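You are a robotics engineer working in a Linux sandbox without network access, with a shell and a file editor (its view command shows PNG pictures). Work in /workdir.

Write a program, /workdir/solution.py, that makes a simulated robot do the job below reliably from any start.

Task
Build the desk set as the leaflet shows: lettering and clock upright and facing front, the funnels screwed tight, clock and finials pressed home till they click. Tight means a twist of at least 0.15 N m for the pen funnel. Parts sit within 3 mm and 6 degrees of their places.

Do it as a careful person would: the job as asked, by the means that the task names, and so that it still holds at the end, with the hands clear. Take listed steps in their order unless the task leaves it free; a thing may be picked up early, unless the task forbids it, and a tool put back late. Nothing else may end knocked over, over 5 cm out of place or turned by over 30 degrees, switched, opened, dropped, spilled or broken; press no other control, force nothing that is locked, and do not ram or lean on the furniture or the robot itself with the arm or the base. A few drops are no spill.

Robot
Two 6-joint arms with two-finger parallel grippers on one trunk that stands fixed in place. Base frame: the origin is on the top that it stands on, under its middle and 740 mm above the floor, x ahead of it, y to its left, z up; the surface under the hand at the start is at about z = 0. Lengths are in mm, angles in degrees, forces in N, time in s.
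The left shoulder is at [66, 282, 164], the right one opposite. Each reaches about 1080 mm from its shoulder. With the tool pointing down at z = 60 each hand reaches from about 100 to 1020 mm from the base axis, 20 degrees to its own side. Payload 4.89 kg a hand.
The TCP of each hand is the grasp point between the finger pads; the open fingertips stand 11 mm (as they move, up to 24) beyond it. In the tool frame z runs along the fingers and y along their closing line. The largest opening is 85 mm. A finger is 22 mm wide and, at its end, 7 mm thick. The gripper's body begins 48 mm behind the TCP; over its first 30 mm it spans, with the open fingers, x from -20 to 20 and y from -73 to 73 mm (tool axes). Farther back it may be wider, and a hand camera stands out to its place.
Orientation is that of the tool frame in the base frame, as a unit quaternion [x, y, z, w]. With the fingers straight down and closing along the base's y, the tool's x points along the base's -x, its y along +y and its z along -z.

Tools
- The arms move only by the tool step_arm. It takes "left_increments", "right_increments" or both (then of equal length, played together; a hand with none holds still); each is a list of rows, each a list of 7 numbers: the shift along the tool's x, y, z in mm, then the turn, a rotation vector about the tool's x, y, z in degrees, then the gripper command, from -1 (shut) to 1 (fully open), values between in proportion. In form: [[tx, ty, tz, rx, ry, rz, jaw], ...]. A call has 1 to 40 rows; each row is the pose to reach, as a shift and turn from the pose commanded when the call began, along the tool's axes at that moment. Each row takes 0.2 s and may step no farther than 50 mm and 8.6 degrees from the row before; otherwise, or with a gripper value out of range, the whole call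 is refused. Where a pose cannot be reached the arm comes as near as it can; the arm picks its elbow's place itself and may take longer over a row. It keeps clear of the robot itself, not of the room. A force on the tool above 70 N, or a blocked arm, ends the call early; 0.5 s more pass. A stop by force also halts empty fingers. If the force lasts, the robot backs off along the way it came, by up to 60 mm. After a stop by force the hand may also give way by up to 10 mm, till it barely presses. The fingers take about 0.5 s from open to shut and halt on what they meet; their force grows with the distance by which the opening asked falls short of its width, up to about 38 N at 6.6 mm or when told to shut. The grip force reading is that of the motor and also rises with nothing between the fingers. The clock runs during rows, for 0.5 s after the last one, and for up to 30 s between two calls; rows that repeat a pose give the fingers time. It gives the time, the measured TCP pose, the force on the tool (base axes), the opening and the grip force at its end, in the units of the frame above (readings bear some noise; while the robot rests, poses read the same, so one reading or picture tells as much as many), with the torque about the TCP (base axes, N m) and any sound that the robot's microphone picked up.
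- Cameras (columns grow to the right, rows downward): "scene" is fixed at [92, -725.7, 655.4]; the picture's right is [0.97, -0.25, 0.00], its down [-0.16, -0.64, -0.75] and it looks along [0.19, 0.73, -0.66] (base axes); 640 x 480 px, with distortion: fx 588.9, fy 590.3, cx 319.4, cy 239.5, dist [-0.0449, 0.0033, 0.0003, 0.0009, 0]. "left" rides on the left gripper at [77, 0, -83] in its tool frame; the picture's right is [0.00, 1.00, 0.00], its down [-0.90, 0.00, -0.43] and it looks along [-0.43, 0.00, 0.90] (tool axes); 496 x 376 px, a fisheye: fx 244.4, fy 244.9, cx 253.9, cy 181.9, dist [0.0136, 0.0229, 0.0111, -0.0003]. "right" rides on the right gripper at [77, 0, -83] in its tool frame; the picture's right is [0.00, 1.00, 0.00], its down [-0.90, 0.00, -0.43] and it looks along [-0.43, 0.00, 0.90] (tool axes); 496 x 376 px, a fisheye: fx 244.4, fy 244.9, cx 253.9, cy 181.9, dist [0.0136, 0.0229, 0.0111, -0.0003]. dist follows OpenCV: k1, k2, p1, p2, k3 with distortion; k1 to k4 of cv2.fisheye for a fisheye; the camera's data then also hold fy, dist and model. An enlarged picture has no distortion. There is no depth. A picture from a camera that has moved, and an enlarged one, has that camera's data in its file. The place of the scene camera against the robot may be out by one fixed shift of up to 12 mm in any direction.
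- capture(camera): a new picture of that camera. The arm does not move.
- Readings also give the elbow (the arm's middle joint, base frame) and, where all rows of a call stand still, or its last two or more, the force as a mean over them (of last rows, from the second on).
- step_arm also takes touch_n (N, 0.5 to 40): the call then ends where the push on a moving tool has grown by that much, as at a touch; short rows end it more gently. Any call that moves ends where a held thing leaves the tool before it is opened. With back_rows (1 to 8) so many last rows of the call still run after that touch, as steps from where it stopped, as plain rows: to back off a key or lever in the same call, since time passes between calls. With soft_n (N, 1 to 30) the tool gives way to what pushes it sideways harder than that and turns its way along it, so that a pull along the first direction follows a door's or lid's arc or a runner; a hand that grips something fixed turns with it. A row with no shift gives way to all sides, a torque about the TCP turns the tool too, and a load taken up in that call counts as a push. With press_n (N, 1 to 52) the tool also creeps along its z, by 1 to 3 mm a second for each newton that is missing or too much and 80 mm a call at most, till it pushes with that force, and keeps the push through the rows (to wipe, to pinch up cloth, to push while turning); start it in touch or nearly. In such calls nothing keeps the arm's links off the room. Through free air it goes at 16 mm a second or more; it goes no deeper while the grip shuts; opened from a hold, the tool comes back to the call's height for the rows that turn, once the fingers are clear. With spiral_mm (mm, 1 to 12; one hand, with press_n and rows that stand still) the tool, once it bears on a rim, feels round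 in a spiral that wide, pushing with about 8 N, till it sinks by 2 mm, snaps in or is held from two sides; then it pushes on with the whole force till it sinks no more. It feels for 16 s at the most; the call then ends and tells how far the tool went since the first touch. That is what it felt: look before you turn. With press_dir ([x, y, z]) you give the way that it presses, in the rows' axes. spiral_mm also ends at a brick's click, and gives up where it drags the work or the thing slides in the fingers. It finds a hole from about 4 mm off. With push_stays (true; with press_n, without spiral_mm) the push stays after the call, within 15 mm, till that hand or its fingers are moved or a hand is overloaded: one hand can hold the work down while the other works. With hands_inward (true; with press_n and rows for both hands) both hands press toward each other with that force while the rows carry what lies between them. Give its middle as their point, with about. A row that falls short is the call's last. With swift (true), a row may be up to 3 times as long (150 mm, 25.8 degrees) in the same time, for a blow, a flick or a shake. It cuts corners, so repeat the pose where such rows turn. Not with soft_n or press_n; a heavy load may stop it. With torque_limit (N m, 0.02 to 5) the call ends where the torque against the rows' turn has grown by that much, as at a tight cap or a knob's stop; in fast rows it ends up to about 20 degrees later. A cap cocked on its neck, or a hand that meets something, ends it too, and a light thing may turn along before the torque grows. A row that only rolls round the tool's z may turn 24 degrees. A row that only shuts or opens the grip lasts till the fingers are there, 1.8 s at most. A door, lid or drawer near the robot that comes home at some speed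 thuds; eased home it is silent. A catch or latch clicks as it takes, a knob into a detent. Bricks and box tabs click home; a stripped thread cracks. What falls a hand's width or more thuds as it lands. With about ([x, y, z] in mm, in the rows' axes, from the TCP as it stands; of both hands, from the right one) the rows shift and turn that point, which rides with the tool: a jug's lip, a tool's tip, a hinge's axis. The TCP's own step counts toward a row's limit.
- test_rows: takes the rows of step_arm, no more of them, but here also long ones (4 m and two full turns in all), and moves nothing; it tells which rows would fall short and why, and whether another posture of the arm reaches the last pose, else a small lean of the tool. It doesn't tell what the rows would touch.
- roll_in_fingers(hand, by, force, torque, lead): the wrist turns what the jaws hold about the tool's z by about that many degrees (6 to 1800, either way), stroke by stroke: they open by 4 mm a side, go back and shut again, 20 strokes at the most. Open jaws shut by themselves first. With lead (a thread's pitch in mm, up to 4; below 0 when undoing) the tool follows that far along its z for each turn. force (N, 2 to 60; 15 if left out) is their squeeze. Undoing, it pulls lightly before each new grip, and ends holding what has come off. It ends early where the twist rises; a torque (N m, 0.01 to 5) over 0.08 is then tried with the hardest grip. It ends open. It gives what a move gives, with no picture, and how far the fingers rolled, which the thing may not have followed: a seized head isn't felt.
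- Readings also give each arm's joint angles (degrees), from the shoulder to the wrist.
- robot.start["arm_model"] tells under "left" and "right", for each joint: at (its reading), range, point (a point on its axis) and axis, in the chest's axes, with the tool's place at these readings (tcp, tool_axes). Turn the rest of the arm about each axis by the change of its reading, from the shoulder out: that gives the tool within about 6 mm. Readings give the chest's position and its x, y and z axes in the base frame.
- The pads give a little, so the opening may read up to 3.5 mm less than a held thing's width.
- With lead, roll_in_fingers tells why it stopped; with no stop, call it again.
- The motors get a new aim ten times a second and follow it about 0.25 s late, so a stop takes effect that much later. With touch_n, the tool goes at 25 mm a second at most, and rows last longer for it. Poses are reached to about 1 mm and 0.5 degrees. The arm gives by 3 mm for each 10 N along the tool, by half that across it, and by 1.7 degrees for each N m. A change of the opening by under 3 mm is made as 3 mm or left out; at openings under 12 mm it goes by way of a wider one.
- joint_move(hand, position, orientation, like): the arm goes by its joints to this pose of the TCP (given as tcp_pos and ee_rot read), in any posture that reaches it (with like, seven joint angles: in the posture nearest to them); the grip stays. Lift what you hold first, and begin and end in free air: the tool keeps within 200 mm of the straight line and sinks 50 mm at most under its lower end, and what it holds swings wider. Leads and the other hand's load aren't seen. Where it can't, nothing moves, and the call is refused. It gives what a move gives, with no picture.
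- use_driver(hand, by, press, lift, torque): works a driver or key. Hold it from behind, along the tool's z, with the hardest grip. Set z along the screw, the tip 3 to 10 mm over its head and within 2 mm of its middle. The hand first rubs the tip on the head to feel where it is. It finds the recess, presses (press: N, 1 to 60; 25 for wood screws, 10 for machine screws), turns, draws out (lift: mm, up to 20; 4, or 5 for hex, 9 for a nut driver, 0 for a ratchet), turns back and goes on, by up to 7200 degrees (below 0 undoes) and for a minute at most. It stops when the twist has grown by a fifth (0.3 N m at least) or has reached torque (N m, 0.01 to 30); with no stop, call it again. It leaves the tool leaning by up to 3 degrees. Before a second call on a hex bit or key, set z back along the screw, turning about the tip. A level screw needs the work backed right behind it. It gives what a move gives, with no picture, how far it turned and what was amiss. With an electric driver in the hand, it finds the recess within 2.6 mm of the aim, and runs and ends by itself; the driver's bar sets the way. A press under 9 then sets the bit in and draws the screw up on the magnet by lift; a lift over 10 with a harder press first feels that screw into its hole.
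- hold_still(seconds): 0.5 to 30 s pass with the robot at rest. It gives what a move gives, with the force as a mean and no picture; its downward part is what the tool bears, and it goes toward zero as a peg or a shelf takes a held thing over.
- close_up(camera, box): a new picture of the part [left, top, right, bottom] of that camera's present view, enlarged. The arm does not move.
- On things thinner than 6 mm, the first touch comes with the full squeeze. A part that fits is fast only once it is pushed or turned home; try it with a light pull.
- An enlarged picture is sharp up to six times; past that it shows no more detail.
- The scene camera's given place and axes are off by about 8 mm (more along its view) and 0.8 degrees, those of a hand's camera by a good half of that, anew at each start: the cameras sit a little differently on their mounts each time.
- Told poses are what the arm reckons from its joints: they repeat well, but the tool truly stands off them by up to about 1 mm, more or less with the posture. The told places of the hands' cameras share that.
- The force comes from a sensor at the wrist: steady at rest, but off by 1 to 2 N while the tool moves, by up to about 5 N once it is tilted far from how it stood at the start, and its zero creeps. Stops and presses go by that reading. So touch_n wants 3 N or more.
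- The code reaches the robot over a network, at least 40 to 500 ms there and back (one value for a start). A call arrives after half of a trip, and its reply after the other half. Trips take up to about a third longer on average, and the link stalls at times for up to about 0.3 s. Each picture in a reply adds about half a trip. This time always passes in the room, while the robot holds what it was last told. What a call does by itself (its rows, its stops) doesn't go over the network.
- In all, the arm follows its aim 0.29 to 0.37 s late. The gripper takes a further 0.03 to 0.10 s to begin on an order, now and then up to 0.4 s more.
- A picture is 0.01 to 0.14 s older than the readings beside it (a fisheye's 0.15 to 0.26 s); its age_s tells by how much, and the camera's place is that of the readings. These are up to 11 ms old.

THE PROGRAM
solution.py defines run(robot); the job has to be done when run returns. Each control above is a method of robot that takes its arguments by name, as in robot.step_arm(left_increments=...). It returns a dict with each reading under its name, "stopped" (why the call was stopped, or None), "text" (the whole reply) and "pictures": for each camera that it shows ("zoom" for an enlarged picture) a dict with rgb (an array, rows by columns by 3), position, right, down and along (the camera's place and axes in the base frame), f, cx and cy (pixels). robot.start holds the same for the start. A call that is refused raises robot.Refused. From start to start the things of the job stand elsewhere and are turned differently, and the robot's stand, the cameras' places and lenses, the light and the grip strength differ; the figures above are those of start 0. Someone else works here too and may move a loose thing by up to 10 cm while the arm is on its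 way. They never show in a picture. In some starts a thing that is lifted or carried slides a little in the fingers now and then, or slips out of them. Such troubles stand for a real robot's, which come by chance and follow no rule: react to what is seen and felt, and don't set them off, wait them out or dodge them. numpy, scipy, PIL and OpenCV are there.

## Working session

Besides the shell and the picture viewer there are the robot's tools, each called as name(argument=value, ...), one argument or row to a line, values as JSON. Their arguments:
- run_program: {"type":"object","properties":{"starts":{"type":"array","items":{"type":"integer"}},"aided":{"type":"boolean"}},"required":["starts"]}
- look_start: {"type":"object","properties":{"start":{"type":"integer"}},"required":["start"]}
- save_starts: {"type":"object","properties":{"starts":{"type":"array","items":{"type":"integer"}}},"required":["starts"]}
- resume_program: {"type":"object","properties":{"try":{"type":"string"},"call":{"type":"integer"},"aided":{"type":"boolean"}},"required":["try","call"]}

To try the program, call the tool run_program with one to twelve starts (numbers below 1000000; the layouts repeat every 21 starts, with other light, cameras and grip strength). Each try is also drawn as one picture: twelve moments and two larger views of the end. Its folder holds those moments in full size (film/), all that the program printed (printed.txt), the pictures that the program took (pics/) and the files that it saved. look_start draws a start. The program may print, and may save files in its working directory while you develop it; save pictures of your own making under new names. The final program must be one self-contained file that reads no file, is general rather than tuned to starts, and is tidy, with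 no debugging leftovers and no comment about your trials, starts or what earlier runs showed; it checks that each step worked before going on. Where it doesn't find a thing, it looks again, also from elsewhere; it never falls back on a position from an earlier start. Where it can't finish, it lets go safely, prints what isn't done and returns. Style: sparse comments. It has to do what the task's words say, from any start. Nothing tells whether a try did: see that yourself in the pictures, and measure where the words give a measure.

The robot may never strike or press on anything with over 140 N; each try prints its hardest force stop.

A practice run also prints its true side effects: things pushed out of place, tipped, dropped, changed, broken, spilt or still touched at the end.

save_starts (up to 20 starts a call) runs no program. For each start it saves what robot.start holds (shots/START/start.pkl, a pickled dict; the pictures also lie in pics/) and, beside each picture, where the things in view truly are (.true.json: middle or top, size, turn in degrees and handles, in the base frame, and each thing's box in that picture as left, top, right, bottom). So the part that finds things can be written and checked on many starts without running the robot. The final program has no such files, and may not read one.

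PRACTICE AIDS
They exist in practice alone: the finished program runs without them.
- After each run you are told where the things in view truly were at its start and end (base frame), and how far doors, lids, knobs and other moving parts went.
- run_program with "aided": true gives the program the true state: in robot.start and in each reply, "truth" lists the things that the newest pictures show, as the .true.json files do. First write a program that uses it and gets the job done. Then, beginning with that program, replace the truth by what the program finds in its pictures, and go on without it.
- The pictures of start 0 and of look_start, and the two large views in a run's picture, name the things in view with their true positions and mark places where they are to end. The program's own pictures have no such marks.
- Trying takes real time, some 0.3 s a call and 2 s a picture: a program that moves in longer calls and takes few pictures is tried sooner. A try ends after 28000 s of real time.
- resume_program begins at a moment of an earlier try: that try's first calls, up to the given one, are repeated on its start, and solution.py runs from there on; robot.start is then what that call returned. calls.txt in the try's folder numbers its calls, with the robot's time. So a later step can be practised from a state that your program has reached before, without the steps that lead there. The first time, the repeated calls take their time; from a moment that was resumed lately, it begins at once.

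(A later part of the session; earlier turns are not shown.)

```bash
cd /workdir; tail -32 runs/046_start35/log.txt | cut -c1-220; tail -12 runs/046_start35/calls.txt | cut -c1-250; ./py dev/show.py 046_start35 | tr ',' '\n' | tail -9 | tr '\n' ' '
```

```text
 260   above [ 0.34  0.05  0.41  0.11 -0.1  -0.14]
 263   entered short 0.35 1.1219316191084043
 266   squeeze short 1.10 4.2277904573320795 1.9056399473764305 
 268   squeeze short 0.53 8.801047824216646 5.367273973948487 
 270   squeeze short 0.15 12.999306431370481 8.71384525989135 
 272   squeeze short -0.37 16.178994895039768 12.526796828518561 
 273     reply heard snap
 273     reply heard snap
 273   squeeze short -1.13 21.097719171476818 15.340401825043571 snap
 276   eased short -0.61 5.686273693406514 2.949284294745995
 281   verify clock [-0.29  0.08  0.2  -0.32 -0.36 -0.28] share 0.96 cover 0.21
 289   base [ 0.53 -0.56 -0.19 -0.   -0.   -0.03] share 0.88
 289   verify cased clock [-0.15 -0.16 -0.73 -0.54 -0.3  -0.72] share 0.72 cover 0.64
 289 ckpt 146 pillar
 301   examined pillar left [np.float64(0.88)] [ 0.12  0.72 -0.33]
 301   marks [0.27 0.19 0.25 3.78]
 301   at [184.65  62.78  50.4 ] axis [ 0.01 -0.01  1.  ] yaw -168.6 share 0.88 False
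 301 pillar left cost 4 tilt 0 to place
 307   pre-grasp [ 0.1   0.54  0.1   0.69  0.17 -0.  ] share 0.86
 311   feel None left 0.16 off [-0.1   0.89 -0.17 -0.14  0.12  0.38] F [-0.2  0.   0.5] snap
 312   width 13.9 36.8 F [-0.5 -0.1  0.9]
 315 ckpt 159 held pillar
 324   base [-0.54  0.97 -0.02  0.   -0.    0.45] share 0.99
 326   load [-0.25  0.14  1.05 -0.52 14.03  0.2 ] shares [0.32 0.67 8.  ] 4.8
 326 Trying again: the pillar slid in the fingers.
 327 ckpt 166 pillar
 327 ckpt 166 held pillar
 329   base [-0.52  0.2  -0.04  0.   -0.    0.04] share 0.89
 330   load [ 0.26  0.02  0.14 -0.    0.03 -0.01] shares [0.87 0.75 8.  ] 4.8
 330   base [ 0.23 -0.04 -0.07 -0.   -0.   -0.03] share 0.91
 333   above [ -3.59  -0.47 -11.78   0.05  -0.45   0.19]
 334   above [ -4.08  -0.54 -15.47   0.03  -0.93  -0.29]
162 324.0 s step_arm
163 324.1 s close_up
164 325.7 s step_arm
165 325.8 s close_up
166 327.2 s step_arm
167 328.8 s step_arm
168 328.9 s close_up
169 330.5 s step_arm
170 330.6 s close_up
171 330.9 s test_rows
172 332.6 s step_arm
173 334.2 s step_arm
 '032 clock near'  '033 clock done'  '034 cased clock done'  '035 pillar'  '036 pillar'  '037 pillar pre'  '038 pillar seat'  '039 pillar seat'  '040 pillar near'] 
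```

```bash
cd /workdir && cat dev/p2_arm.py | sed -n 100,229p; sed -n 110,188p dev/p5_space.py
```

```text
        q = np.degrees(np.concatenate([q1, q2, q3, q2 + q3 - np.arctan2(-dot(a, Z), dot(a, u)),
                                       np.arccos(np.clip(dot(z, n), -1, 1)),
                                       np.arctan2(-dot(x, np.cross(z, a)), -dot(x, a))], -1))
        q[..., 0], q[..., 3] = wrap(q[..., 0]), wrap(q[..., 3] - 103) + 103
        fine = np.all((q >= JOINT_RANGE[:, 0]) & (q <= JOINT_RANGE[:, 1]), axis=-1, keepdims=True) & (reach > 150)
        return np.where(fine, q, np.nan)

    def links(self, q):
        return with_radii(LINKS[:, :7] @ self.chain(q)[..., :7, :], LINKS[:, 7])


def with_radii(centres, radii):
    return np.concatenate([centres, np.broadcast_to(radii[:, None], centres.shape[:-1] + (1,))], -1)


def carried(T, spheres):
    return with_radii(spheres[:, :3] @ np.swapaxes(T[..., :3, :3], -1, -2) + T[..., None, :3, 3], spheres[:, 3])


def gap_between(a, b):
    """The least distance between two sets of spheres, or between each pair of two stacks of sets."""
    p, q = a[..., :3], np.swapaxes(b[..., :3], -1, -2)
    d = np.sqrt(np.abs(dot(p, p) + np.sum(q * q, axis=-2, keepdims=True) - 2 * p @ q))
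    return (d - a[..., 3:] - b[..., None, :, 3]).min((-1, -2))


def block(low, high, T=np.eye(4)):
    low, high = np.array(low, float), np.array(high, float)
    return T @ frame((low + high) / 2), (high - low) / 2


def rod(radius, low, high, x=0.0, y=0.0):
    return shift(x, y, (low + high) / 2), np.array([radius, (high - low) / 2])


def block_gap(blocks, spheres, far=60.0):
    """The least distance, up to far, from blocks and rods to a set of spheres or to each set of a stack."""
    flat = spheres.reshape(-1, 4)
    centres, least = np.ascontiguousarray(flat[:, :3].T), np.full(len(flat), far)
    low, high = (flat[:, :3] - flat[:, 3:]).min(0) - far, (flat[:, :3] + flat[:, 3:]).max(0) + far
    for T, half in blocks:
        extent = np.abs(T[:3, :3]) @ half[[0, -2, -1]]
        if np.all((T[:3, 3] + extent > low) & (T[:3, 3] - extent < high)):
            d = np.abs(T[:3, :3].T @ (centres - T[:3, 3:]))
            d = (d if len(half) == 3 else np.array([np.hypot(d[0], d[1]), d[2]])) - half[:, None]
            distance = np.sqrt((np.maximum(d, 0) ** 2).sum(0)) + np.minimum(d.max(0), 0)
            least = np.minimum(least, distance - flat[:, 3])
    return least.reshape(spheres.shape[:-1]).min(-1)


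TRUNK = [block((-50, -50, 0), (50, 50, 92)), block((-130, -28, 85), (68, 28, 114)),
         block((-26, -26, 0), (26, 26, 1100), shift(z=100) @ turn(Y, -15))]
TABLE, WALL = block((-2000, -2000, -500), (2000, 2000, 0)), block((685, -2000, 0), (2000, 2000, 2000))


class Hand:
    """One arm's controls and readings."""

    def __init__(self, robot, name):
        self.robot, self.name = robot, name
        self.arm = Arm(robot.start['arm_model'][name]['point'][0])
        self.optics = robot.start['pictures'][name]
        self.reply, self.sounds = robot.start, ''
        self.lens, self.calibrated, self.mounts, self.white = LENS.copy(), False, [], None
        self.asked, self.held, self.refused = OPEN, None, []

    def read(self, what):
        return np.array(self.reply[f'{self.name}_{what}'], float)

    @property
    def T(self):
        return frame(self.read('tcp_pos'), Rotation.from_quat(self.read('ee_rot')).as_matrix())

    @property
    def width(self):
        return float(self.read('gripper_width'))

    @property
    def q(self):
        return np.delete(self.read('joint angles'), 2)

    def rows(self, poses, width):
        jaw, here = float(np.clip(width / 42.5 - 1, -1, 1)), inv(self.T)
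        return {f'{self.name}_increments': [[*map(float, untwist(here @ P)), jaw] for P in poses]}

    def note(self, reply):
        self.reply = reply
        CLOCKS.append(reply['t'])  # dbg
        for k in set(reply) - set(self.robot.start) - {'stopped'}:  # dbg
            if not any(w in k for w in ('joints allow', 'mean force', 'stopped in row', 'stops so far', 'hardest press')): log('    reply', k, str(reply[k])[:150])  # dbg
        if any('out of reach' in k for k in reply): balk(self, reply)  # dbg
        self.sounds += ' '.join(str(v) for k, v in reply.items() if 'sound' in k or 'hear' in k)
        return reply['stopped'] or next((k for k in reply if 'out of reach' in k), None)

    def balks(self, reply, poses):
        """Whether the reply tells of a pose that the arm can't take; its posture is avoided from then on."""
        words = next((v for k, v in reply.items() if 'out of reach' in k or 'fall short' in k), None)
        if words:
            q = self.arm.joints(poses[int(re.search(r'\d+', words)[0]) - 1])
            self.refused += [q] * bool(np.isfinite(q).all())
            log('    balks', self.name, q.round(1).tolist(), words[:90])  # dbg
        return bool(words)

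    def reaches(self, *poses):
        poses = [P for A, B in zip([self.T, *poses], poses) for P in line(A, B, 15.0)]
        return not self.balks(self.robot.test_rows(**self.rows(poses, self.asked)), poses)

    def play(self, poses, width=None, **options):
        """Runs through the poses; returns why it stopped early, or None."""
        self.asked = self.asked if width is None else width
        poses = poses if options else poses + poses[-1:] * 2
        while poses:
            poses = [P for A, B in zip([self.T, *poses], poses) for P in line(A, B, 48.0, 7.6)]
            n, here = 1, inv(self.T)
            while n < min(40, len(poses)) and np.linalg.norm(rotvec(here @ poses[n])) < 95:
                n += 1
            why = self.note(self.robot.step_arm(**self.rows(poses[:n], self.asked), **options))
            if self.held and (self.width < EMPTY or 'left the tool' in (why or '')):
                raise Trouble(f'the {self.held.thing.kind.name} slipped')
            if self.balks(self.reply, poses) or why:
                return why
            poses = poses[n:]
        return None

    def move(self, goal, width=None, step=44.0, **options):
        return self.play(line(self.T, goal, step), width, **options)

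    def jaws(self, width):
        self.play([self.T], width)
        return self.width
        if not joined(branch[-1], q):
            continue
        trees[k % 2].append(branch + [q])
        other = nearest(trees[1 - k % 2], q)
        if joined(q, other[-1]):
            path = (branch + [q] + other[::-1])[::1 - 2 * (k % 2)]
            stops = [path.pop(0)]
            while path:
                skip = next(i for i in range(len(path) - 1, -1, -1) if i == 0 or joined(stops[-1], path[i]))
                stops, path = stops + [path[skip]], path[skip + 1:]
            return stops
    return None


class Cell:
    """Both hands and what is known to stand round them."""

    def __init__(self, robot):
        self.robot = robot
        self.hands = [Hand(robot, 'left'), Hand(robot, 'right')]
        self.base, self.things, self.fixed = None, [], UNSEEN
        self.tried, self.mirages, self.daring = [], [], 0

    def other(self, hand):
        return self.hands[hand is self.hands[0]]

    def body(self, radius=77):
        """The trunk and the feet of both arms."""
        return TRUNK + [rod(radius, 0, 235, *(hand.arm.foot * hand.arm.mirror)[:2]) for hand in self.hands]

    def loose(self, kind):
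        return [thing for thing in self.things if thing.kind is kind and not thing.fitted]

    def space(self, hand, without=(), as_it_is=False):
        """Unless it is taken as it is, the idle arm may be in whichever parking pose suits."""
        skip = list(without) + [h.held.thing for h in self.hands if h.held]
        blocks = [TABLE, WALL] + self.fixed + [b for t in self.things if t not in skip for b in t.blocks()]
        idle = self.other(hand)
        others = [arm_beads(idle, idle.q, idle.width)] if as_it_is else [arm_beads(idle, q) for q in PARKS[::2] + PARKS[3:4]]
        return Space(self, hand, blocks, others)

    def drive(self, hand, goal, width=None):
        """Takes the hand to the goal while the other one stays; False if no way is found.

        It first rises, if need be, to where the fingers have room to go to their new width.
        """
        space, width = self.space(hand, as_it_is=True), hand.asked if width is None else width
        if width != hand.asked:
            sweep = np.vstack([finger_beads(w) for w in np.linspace(hand.asked, width, 5)])
            lifts = (moved(hand.T, height * Z) for height in (0, 25, 50, 90, 140))
            roomy = next((T for T in lifts if block_gap(space.blocks, carried(T, sweep)) > 8), None)
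            if roomy is None or roomy[2, 3] > hand.T[2, 3] and not self.drive(hand, roomy):
                return False
        way = space.route(hand.T, goal, *((hand.held.width, hand.held.beads()) if hand.held else (width,)))
        why = way and hand.play([hand.T] * (width != hand.asked) + way, width)
        if why:
            raise Trouble(f'the {hand.name} hand was stopped on its way: {why}')
        return bool(way)

    def travel(self, hand, goal, width=None, then=()):
        """Takes the hand to the goal, first parking the other arm clear of it and of the poses that follow."""
        idle = self.other(hand)
        postures = hand.arm.joints(np.array([goal, *then]))
        if np.isnan(postures).any():
            raise Trouble('a pose is out of reach')
        mine = arm_beads(hand, postures).reshape(-1, 4)

        def room(q):
            return min(gap_between(mine, arm_beads(idle, q)), 70)

        if idle.T[2, 3] > 400 and room(idle.q) >= min(50, max(map(room, PARKS)) - 3) and self.drive(hand, goal, width):
            return
        for again in (False, True):
            for q in sorted(PARKS, key=room, reverse=True)[:3]:
                if room(q) > ARM_GAP - 3 and self.drive(idle, idle.arm.pose(q)) and self.drive(hand, goal, width):
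                    return
            if not again:
                any(self.drive(hand, hand.arm.pose(q)) for q in PARKS[:2])
        raise Trouble(f'no clear way for the {hand.name} hand')
```

```bash
cd /workdir && ./py dev/show.py 046_start35 36-40
```

```text
(no output)
```

View /tmp/o.png

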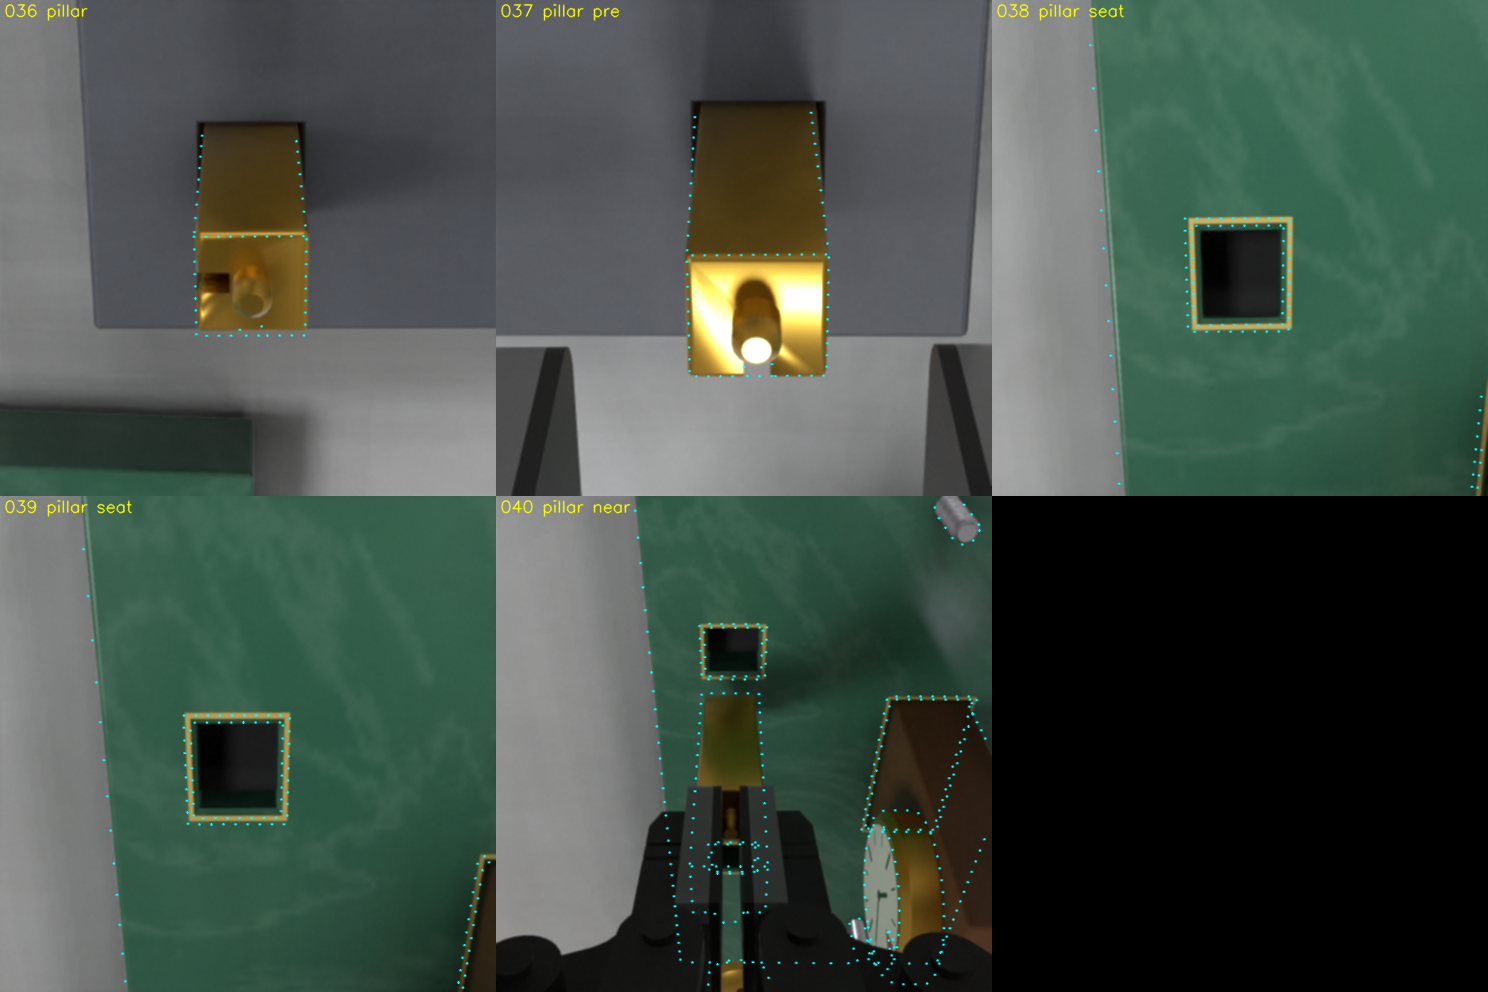

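```bash
cd /workdir && awk '$1>=300 && $1<=520' runs/046_start31/log.txt | grep -v -E "verify|  base" | cut -c1-200 | head -60; ./py dev/show.py 046_start31 | tr ',' '\n' | grep -n "clock" | tr '\n' ' ' | cut -c1-900
```

```text
 303   pre-grasp [ 0.15  0.16  0.04  0.09 -0.04  0.02] share 1.00
 307   feel None left 0.02 off [-1.04  0.22 -0.04 -0.12  0.3  -0.14] F [ 1.1 -1.6 -1.8] 
 308   width 44.5 41.6 F [ 1.2 -1.6 -1.5]
 311 ckpt 136 held clock
 316   load [-0.35  0.54  0.68 -0.17 -0.07  0.08] shares [ 0.96  0.88 15.  ] 44.5
 316   host [-0.12 -0.04 -0.17  0.13 -0.02 -0.61] share 0.82
 321   load [-0.13  0.    0.17  0.05  0.01 -0.02] shares [ 0.83  0.75 15.  ] 44.5
 321   host [ 0.    0.12  0.21  0.25  0.04 -0.55] share 0.77
 332   above [ 0.25 -0.3  -0.67  0.07  0.09 -0.08]
 334   above [ 0.2  -0.29  0.33  0.07  0.09 -0.08]
 336   entered short 3.55 0.39610184335030674
 340 Trying again: the clock does not go in.
 341 ckpt 153 clock
 341 ckpt 153 held clock
 352   load [ 0.6   0.04 -0.35 -0.58  0.51  0.36] shares [ 0.97  0.9  15.  ] 44.5
 352   host [-0.19 -0.14 -0.13  0.08 -0.11 -0.28] share 0.79
 356   load [ 0.03  0.01 -0.12  0.15  0.32 -0.08] shares [ 0.83  0.75 15.  ] 44.5
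 356   host [-0.24  0.01  0.01  0.11 -0.04 -0.31] share 0.77
 367   above [ 0.3   0.02 -0.08  0.02 -0.02  0.14]
 369   above [-0.2   0.18  0.5   0.02 -0.02  0.14]
 371   entered short 3.89 0.918946828843953
 375 Trying again: the clock does not go in.
 376 ckpt 170 clock
 376 ckpt 170 held clock
 391   load [-0.3  -0.04  1.55  0.74  7.98 -0.37] shares [0.64 0.89 8.  ] 44.5
 395   feel None left 1.00 off [ 0.5   0.68 -1.11  0.13  0.14  0.09] F [-0.7  1.   5.6] 
 398 ckpt 178 clock
 412   examined clock left [0.0] [1.8  3.26 0.18]
 412 Trying again: the clock is not where it was.
 438 found [('base', 218, -58, 19), ('rack', 337, 187, 18), ('sign', 337, 187, 41), ('pillar', 258, 194, 51), ('pillar', 274, 140, 51), ('pen', 403, 232, 81), ('pen', 419, 181, 81), ('board', 300, -32
 438 ckpt 210 clock
 477   examined clock left [1.0] [ 0.24 -0.74  0.04]
 477   at [357.61  13.29   8.77] axis [-0. -0.  1.] yaw -139.9 share 0.99 True
 477 clock left cost 20 tilt 63 to place
 496   pre-grasp [-0.27  0.51 -0.16 -0.04  0.09  0.01] share 1.00
 501   feel None left 0.61 off [-0.46 -0.6  -0.61 -0.   -0.17  0.24] F [-2.2  1.2 -0.3] 
 502   width 44.8 42.1 F [-2.3  1.6 -0.4]
 505 ckpt 222 held clock
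 510   load [ 0.89  0.36  0.77 -0.4  -0.11  0.08] shares [ 0.89  0.85 15.  ] 44.8
 510   host [-0.18  0.03 -0.17  0.18 -0.13 -0.53] share 0.86
 516   load [-0.01 -0.02  0.06  2.68 -0.01 -1.36] shares [ 0.84  0.76 15.  ] 44.8
 516   host [-0.18  0.1   0.    0.17 -0.19 -0.6 ] share 0.90
19: '018 clock case' 20: '019 clock case' 21: '020 clock case pre' 22: '021 clock case lay' 23: '022 clock case' 24: '023 clock case' 25: '024 clock case pre' 26: '025 clock case seat' 27: '026 clock case near' 28: '027 clock case done' 29: '028 clock' 30: '029 clock' 31: '030 clock pre' 32: '031 clock lay' 33: '032 clock' 34: '033 clock' 35: '034 clock pre' 36: '035 clock seat' 37: '036 clock near' 38: '037 clock seat' 39: '038 clock near' 40: '039 clock lay' 41: '040 clock' 42: '041 clock' 61: '060 clock case done' 62: '061 clock' 63: '062 clock' 64: '063 clock pre' 65: '064 clock seat' 66: '065 clock near' 67: '066 clock done' 68: '067 cased clock done' 143: '142 cased clock done' 
```

```bash
cd /workdir && echo 21; awk '$1>=630 && $1<=760' runs/046_start21/log.txt | grep -v -E "verify|  base" | cut -c1-200 | head -30; echo 22;  awk '$1>=205 && $1<=275' runs/046_start22/log.txt | grep -v -E "verify|  base" | cut -c1-200 | head -40
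```

```text
21
 631 ckpt 287 rosette
 641   examined rosette left [0.99] [-1.69  0.64  0.06]
 641   at [ 447.05 -265.14    4.55] axis [0. 0. 1.] yaw 18.7 share 0.99 True
 641 rosette left cost 13 tilt 0 to place
 643   pre-grasp [ 0.1   0.02 -0.05 -0.01  0.02  2.25] share 1.00
 648   feel None left 0.07 off [-0.17  0.46 -0.09 -0.16  0.09  0.03] F [ 0.5 -0.4  0.1] snap
 649   width 31.7 43.1 F [ 0.3 -0.3  0.2]
 651   not taken stopped in row 7 (left hand): the held thing left the tool; the commanded pose is now the measured one 0.0
 655 Trying again: the rosette did not come with the fingers.
 655 ckpt 301 rosette
 660   examined rosette left [0.99] [-2.11  0.91 -0.14]
 660   at [ 445.03 -264.15    4.44] axis [0. 0. 1.] yaw 19.5 share 0.99 True
 660 rosette left cost 13 tilt 0 to place
 662   pre-grasp [-0.04 -0.21  0.18 -0.01  0.01  0.08] share 1.00
 666   feel None left -0.23 off [ 0.15 -0.04  0.24 -0.11 -0.03  0.05] F [0.2 0.3 0.5] snap
 668   width 31.7 42.8 F [0.  0.3 0. ]
 670 ckpt 312 held rosette
 672     reply heard thud
 677 Trying again: the left hand finds no place to look from.
 737 found [('base', 213, 13, 19), ('rack', 360, 225, 18), ('pen', 430, 262, 81), ('pen', 440, 209, 81), ('board', 217, -193, 6), ("neighbour's work", 264, -512, 18), ("neighbour's work", 320, 664, 18
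 737 ckpt 353 rosette
22
 206   feel None left 0.18 off [-0.32  0.45 -0.17  0.12 -0.05 -0.07] F [-0.2  0.3  0.4] 
 207   width 55.9 31.9 F [-0.1 -0.2 -0.6]
 210 ckpt 91 held clock case
 220   load [-1.25  0.34  5.88 -0.19  0.44  0.21] shares [0.48 0.72 8.  ] 55.9
 220 Trying again: the clock case slid in the fingers.
 221 ckpt 97 clock case
 221 ckpt 97 held clock case
 225   load [ 0.1   0.07 -0.09  0.02 -0.    0.  ] shares [0.78 0.71 8.  ] 55.9
 228   above [-0.04  0.04  0.08 -0.05  0.1   0.29]
 230   above [-0.04  0.14  0.48 -0.06  0.1  -0.29]
 232   slid None False short 7.12 [-0.1  -0.28 -7.12 -0.17  0.1  -0.29] F [-0.5 -0.1  7.7] 
 235   slid None False short 7.02 [ 0.   -0.18 -7.02 -0.17  0.1  -0.29] F [-0.4  0.1 10. ] 
 237 Trying again: the clock case does not go in.
 239 ckpt 108 clock case
 239 ckpt 108 held clock case
 242   load [-0.03  0.01 -0.01  0.02 -0.05 -0.  ] shares [0.83 0.8  8.  ] 55.9
 246   feel None left 0.10 off [ 0.25  0.53 -0.14 -0.04 -0.11 -0.25] F [-0.5  0.2 -0.9] 
 249 ckpt 114 clock case
 261   examined clock case left [0.99] [-0.99  1.   -1.12]
 261   marks [ 2.7   0.   -1.15  0.  ]
 261   at [ 129.01 -106.35   43.29] axis [ 0. -0.  1.] yaw -119.4 share 0.98 True
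 261 clock case left cost 4 tilt 0 to place
 264   pre-grasp [-0.01  0.2  -0.43 -0.01 -0.01  0.01] share 0.97
 268   feel None left 0.12 off [ 0.12 -0.03 -0.12 -0.01 -0.03 -0.19] F [ 0.7 -0.5  0.5] 
 270   width 55.9 32.1 F [ 0.2 -0.7  0.6]
 273 ckpt 126 held clock case
```

```bash
cd /workdir && ./py dev/show.py 046_start31 35-40; awk '$1>=240 && $1<=303' runs/046_start31/log.txt | grep -v -E "verify|  base" | cut -c1-200 | head -30;  awk '$1>=516 && $1<=560' runs/046_start31/log.txt | cut -c1-200 | head -20; grep -h "entered" runs/04[236]*/log.txt | awk '{printf "%s/%.1f ", $4, $5}'
```

```text
 256   pre-grasp [0.21 0.32 0.15 0.05 0.03 0.03] share 1.00
 260   feel None left 0.40 off [ 0.62 -0.23 -0.41 -0.08 -0.03 -0.04] F [0.2 0.4 0. ] 
 262   width 44.8 41.9 F [0.1 0.3 0.3]
 264 ckpt 117 held clock
 272   load [-0.17  0.26 -0.11  0.33  0.19 -0.45] shares [0.97 0.9  8.  ] 44.8
 276   feel stopped in row 5 (left hand): the force on the tool changed by as much as was asked; the commanded pose now lies on the row's line, as far along as the tool got left 1.21 off [-0.39 -0.45 
 279 ckpt 124 clock
 294   examined clock right [1.0] [-0.27  0.67  1.07]
 294   at [338.03 -29.77   9.38] axis [-0. -0.  1.] yaw -20.6 share 1.00 True
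 294 clock right cost 36 tilt 63 to place
 303   pre-grasp [ 0.15  0.16  0.04  0.09 -0.04  0.02] share 1.00
 516   load [-0.01 -0.02  0.06  2.68 -0.01 -1.36] shares [ 0.84  0.76 15.  ] 44.8
 516   base [ 0.09  0.57  0.15 -0.02 -0.02  0.16] share 0.88
 516   host [-0.18  0.1   0.    0.17 -0.19 -0.6 ] share 0.90
 526   above [ 0.27  0.78 -0.21  0.23  0.13  0.02]
 528   above [-0.22 -0.1  -0.54 -0.09 -0.28 -0.1 ]
 531   entered short 1.41 3.16737239208082
 535   squeeze short 1.31 9.178410181341919 6.548028464715375 
 536   squeeze short 1.21 9.857589977165352 7.509026515162877 
 538   squeeze short 0.71 16.277392234937057 13.506101390998483 
 540     reply heard snap
 540     reply heard snap
 540   squeeze short -0.04 18.93441978535746 16.009536893738485 snap
 543   eased short 0.50 3.846552187904253 3.1813353055063116
 548   verify clock [ 0.98  0.19  0.07  0.01  0.57 -2.66] share 0.93 cover 0.32
 559   base [-0.38 -1.59 -0.05 -0.    0.   -0.38] share 0.79
 559   verify cased clock [ 0.14  0.01 -0.43 -0.57  0.34  0.47] share 0.85 cover 0.73
 559 ckpt 250 pillar
0.83/1.5 4.65/1.2 0.14/0.9 0.47/0.4 0.86/0.4 0.67/1.5 0.43/0.5 0.53/-0.4 1.18/1.9 2.49/5.5 0.93/0.4 1.05/0.5 -0.22/-0.9 1.03/2.2 1.06/1.3 0.29/0.6 0.84/1.8 0.78/1.4 1.76/3.8 3.55/0.4 3.89/0.9 1.41/3.2 0.31/0.7 0.72/1.6 0.35/1.1 0.71/0.2 1.03/0.2 
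```

View /tmp/o.png

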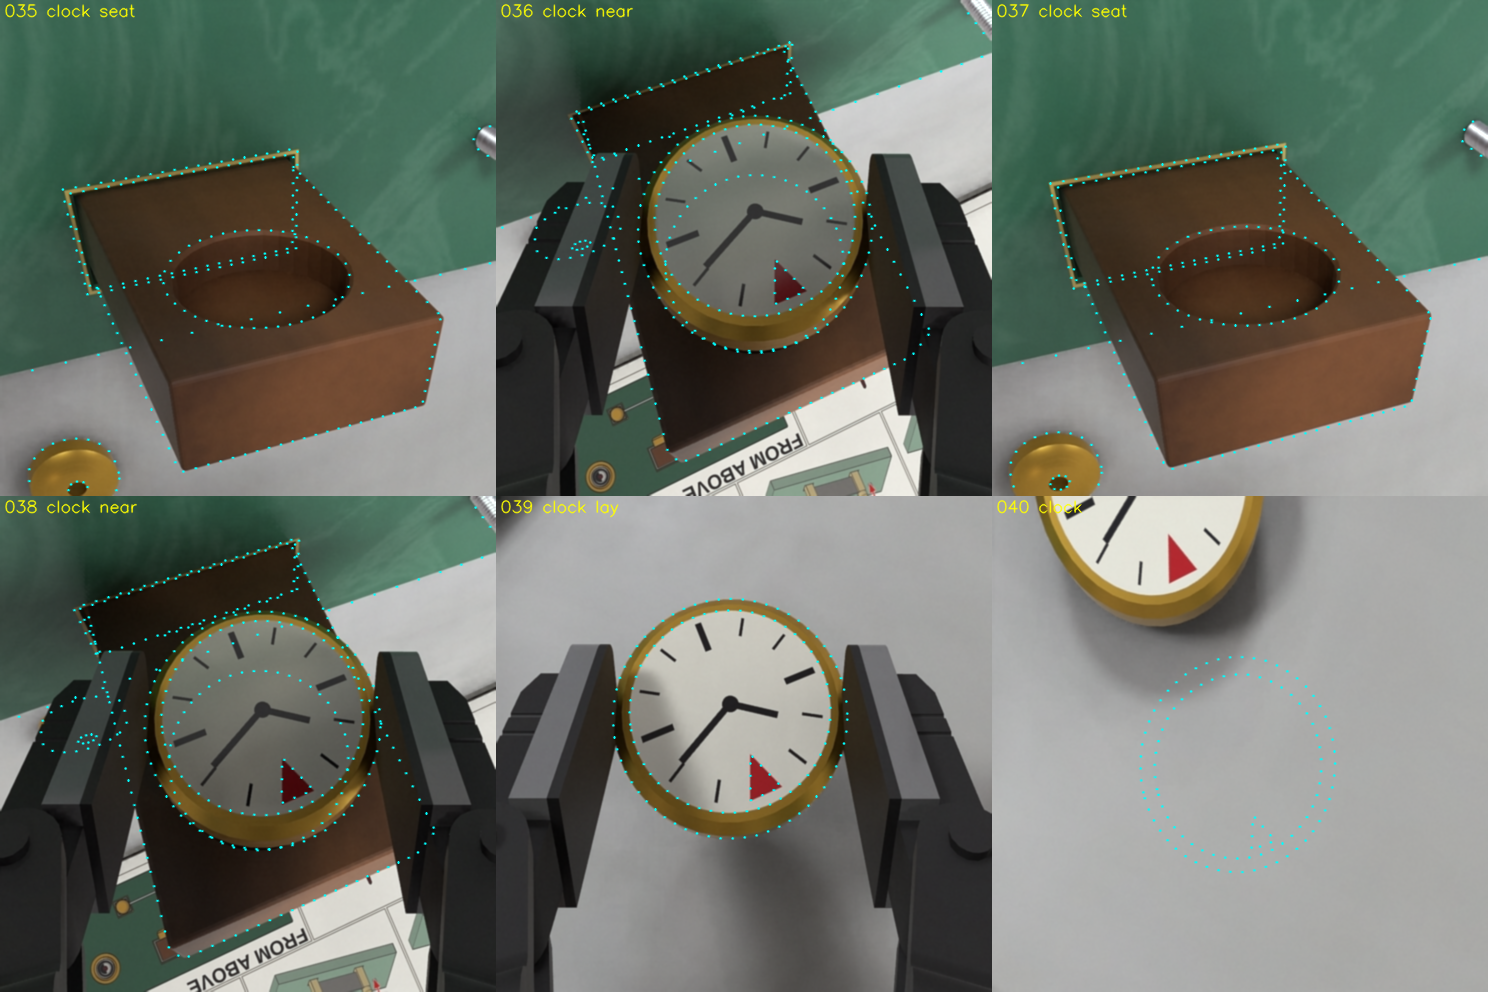

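```bash
cd /workdir && f() { echo "== $1"; awk -v a=$2 -v b=$3 '$1>=a && $1<=b' runs/046_start$1/log.txt | grep -v -E "verify|  base|  host|above|ckpt" | cut -c1-${4:-180} | head -${5:-30}; }; f 26 560 640; f 34 725 790 900 12; f 34 900 1260 170 60
```

```text
== 26
 583   examined finial left [0.98] [1.57 0.89 0.61]
 583   at [ 170.24 -327.71   24.58] axis [0. 0. 1.] yaw 10.3 share 0.98 True
 583 finial left cost 12 tilt 0 to place
 586   pre-grasp [-0.16  0.04  0.32 -0.02  0.07  0.21] share 0.99
 586     balks left [71.4, 44.6, 73.7, 118.3, 89.9, -23.1] row 3 (row 3: the arm would meet the robot's body; short by 11.0 mm and 0.0 degrees; anoth
 586 Trying again: the left arm can't take the finial that way.
 605   examined finial left [0.91] [-0.15 -0.07  0.36]
 605   at [ 169.76 -327.74   24.67] axis [-0.  0.  1.] yaw -7.6 share 0.93 True
 605 finial left cost 12 tilt 0 to place
 608   pre-grasp [ 0.1  -0.08  0.26 -0.02 -0.   -2.93] share 0.95
 613   feel None left -0.31 off [ 0.07  0.07  0.31 -0.06  0.18  0.2 ] F [-0.5 -0.4  0.4] snap
 615   width 15.7 31.3 F [ 0.2 -0.3  0.6]
 623   load [-0.27  0.48 -0.13 -0.02  0.    0.  ] shares [1.  0.9 8. ] 15.7
 631   slid None False short 1.56 [ 0.03  0.46 -1.56 -0.25  0.39  0.22] F [-1.  -0.3  8.2] 
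 633     reply heard snap
 633   press None [ 0.23  1.06  0.54 -0.59  0.85 -0.01] [-1.8  1.5 20. ] snap
== 34
 727   load [-0.41 -0.25 -0.2  -0.02  0.01  0.  ] shares [0.99 0.9  8.  ] 31.6
 734   slid None False short 0.01 [ 0.29 -0.25 -0.01  0.14 -0.07 -0.16] F [-0.1 -2.1  7.9] 
 747   examined rosette left [0.37, 0.38, 0.37] [-0.65  0.49  0.74]
 747 Trying again: the rosette is not where it was.
 785 found [('base', 262, -30, 19), ('rack', 327, 219, 18), ('pen', 398, 255, 81), ('pen', 407, 201, 81), ('board', 305, -233, 6), ("neighbour's work", 264, -512, 18), ("neighbour's work", 364, -476, 18), ("neighbour's work", 320, 664, 18), ('leaflet', 556, -176, 42), ('rosette', 297, -334, 4), ('funnel', 419, -213, 18)] missing ['funnel']
== 34
 901   slid None False short -0.13 [ 0.46  0.07  0.13 -0.22 -0.58 -0.06] F [ 0.3 -0.5  8.5] 
 915   examined funnel left [0.79] [-1.09 -0.18  0.2 ]
 915   at [ 417.83 -213.02   18.93] axis [-0.86  0.39  0.31] yaw -30.0 share 0.79 False
 915 funnel left cost 33 tilt 45 to [416. -82.   0.]
 923   pre-grasp [-0.38  0.11 -0.23 -0.01 -0.16 -0.91] share 0.86
 927   feel stopped in row 7 (left hand): the force on the tool changed by as much as was asked; the commanded pose now lies on the row's line, as far along as the tool g
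 929 Trying again: a finger met something at the funnel.
 937   examined funnel left [0.86, 0.05] [ 0.06 -0.03  0.39]
 937   at [ 417.94 -212.93   18.94] axis [-0.87  0.39  0.31] yaw -29.2 share 0.85 False
 937 funnel left cost 33 tilt 35 to [416. -82.   0.]
 945   pre-grasp [-0.16  0.07 -0.21 -0.01 -0.11  0.46] share 0.93
 950   feel None left 2.98 off [-2.26  0.47 -2.99  0.42 -0.32 -0.26] F [-2.6  1.3  4.6] 
 952 Trying again: a finger met something at the funnel.
 959   examined funnel left [0.83] [-0.21 -0.22 -0.07]
 959   at [ 417.9  -213.15   18.58] axis [-0.87  0.39  0.31] yaw -22.0 share 0.83 False
 959 funnel left cost 34 tilt 35 to [416. -82.   0.]
 975   pre-grasp [ 0.11  0.16  0.56  0.06  0.08 -2.38] share 0.87
 979   feel None left 1.49 off [ 1.69  0.59 -1.52 -0.17  0.28 -0.06] F [-2.2  1.9  4.2] 
 981   width 23.8 31.3 F [-0.8  0.1 -0.4]
 991   load [ 0.33 -0.73  0.3   0.1   0.02 -0.11] shares [ 0.82  0.77 15.  ] 23.8
 995   feel None left 0.79 off [-0.69 -0.4  -0.5  -0.19 -0.04 -0.17] F [-0.4 -0.1  2.4] 
1012   examined funnel right [0.89] [ 0.44 -0.68  0.52]
1012   at [416.48 -82.71  30.34] axis [-0.  0.  1.] yaw 114.2 share 0.89 True
1012 funnel right cost 6 tilt 0 to place
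1027   pre-grasp [-0.83  0.1   0.49  0.02  0.09  0.12] share 0.89
1031   feel None left 0.36 off [-0.45  0.02 -0.37 -0.08 -0.05 -0.19] F [-0.7 -0.3  0.3] 
1033   width 23.8 30.5 F [-0.7 -0.8  1.2]
1041   load [-0.02 -0.3  -0.04 -0.01  0.09  0.  ] shares [0.62 0.59 8.  ] 23.8
1048   slid None False short 4.43 [ 0.64  0.35 -4.44  0.31 -0.21  0.48] F [-1.3 -0.6 10.1] 
1110     reply fingers rolled 930.0
1110     reply strokes 6
1110   roll None [ 1.66  0.21 -3.24  0.48 -0.02 29.78] 35.1
1159     reply fingers rolled 483.0
1159     reply strokes 5
1159   roll the twist at the wrist rose to the torque asked for [  2.08  -0.27  -1.44   0.21   0.11 -27.62] 34.7
1181 Trying again: no funnel is to be seen.
1224 found [('base', 261, -30, 20), ('rack', 327, 219, 18), ('pen', 398, 255, 81), ('pen', 408, 202, 81), ('board', 305, -233, 6), ("neighbour's work", 264, -516, 18), ("
1247   examined funnel left [0.84, 0.84, 0.83, 0.84] [-0.47 -0.64 -0.25]
1247   at [ 392.07 -263.35   23.44] axis [-0.67 -0.75  0.03] yaw 48.2 share 0.91 True
1247 funnel left cost 40 tilt 55 to [416. -82.   0.]
1255   pre-grasp [ 0.1   0.12 -0.29  0.14 -0.48  0.  ] share 0.89
1260   feel None left -0.52 off [ 0.03 -0.34  0.52 -0.23  0.13  0.17] F [-0.8 -1.   0.9] 
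```

```bash
cd /workdir && ./py dev/show.py 046_start34 | tr ',' '\n' | grep "rosette" | tr '\n' ' '; awk '$1>=785 && $1<=900' runs/046_start34/log.txt | grep -v -E "verify|  base|  host|above|ckpt" | cut -c1-200 | tail -n +2; grep -m1 found runs/046_start34/log.txt | cut -c300-900
```

```text
 '096 rosette'  '097 rosette'  '098 rosette pre'  '099 rosette seat'  '100 rosette near'  '101 rosette done'  '102 rosette'  '103 rosette'  '130 rosette done'  '155 rosette'  '156 rosette'  '157 rosette pre'  '158 rosette seat'  '159 rosette near'  '160 rosette done'  '207 rosette done'  '208 rosette done'  '209 rosette done'  '241 rosette done'  '242 rosette done'  '243 rosette done'  '244 rosette done'  837 found [('base', 260, -31, 20), ('rack', 327, 219, 18), ('pen', 397, 255, 81), ('pen', 407, 202, 81), ('board', 305, -233, 6), ("neighbour's work", 316, -484, 18), ("neighbour's work", 324, 664, 1
 869   examined rosette left [1.0] [-0.21  0.19  0.67]
 869   at [ 297.11 -333.68    4.58] axis [ 0. -0.  1.] yaw 4.2 share 1.00 True
 869 rosette left cost 7 tilt 0 to place
 880   pre-grasp [-0.07  0.03 -0.01  0.02  0.    0.28] share 1.00
 885   feel None left -0.07 off [-0.08 -0.23  0.08  0.31 -0.05 -0.26] F [-0.4  0.   0.5] 
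 886   width 31.6 30.7 F [-0.4  0.1  0.6]
 893   load [ 0.26 -0.27  0.07 -0.01  0.    0.  ] shares [1.  0.9 8. ] 31.6
", 320, 664, 18), ('leaflet', 556, -177, 42), ('rosette', 256, -340, 4), ('rosette', 359, -354, 4), ('clock case', 403, 30, 10), ('finial', 236, -206, 24), ('finial', 249, -242, 18), ('funnel', 419, -213, 18), ('clock', 81, 121, 10)] missing ['funnel']
```

```bash
cd /workdir && ./py dev/show.py 046_start34 102,103,155
```

```text
(no output)
```

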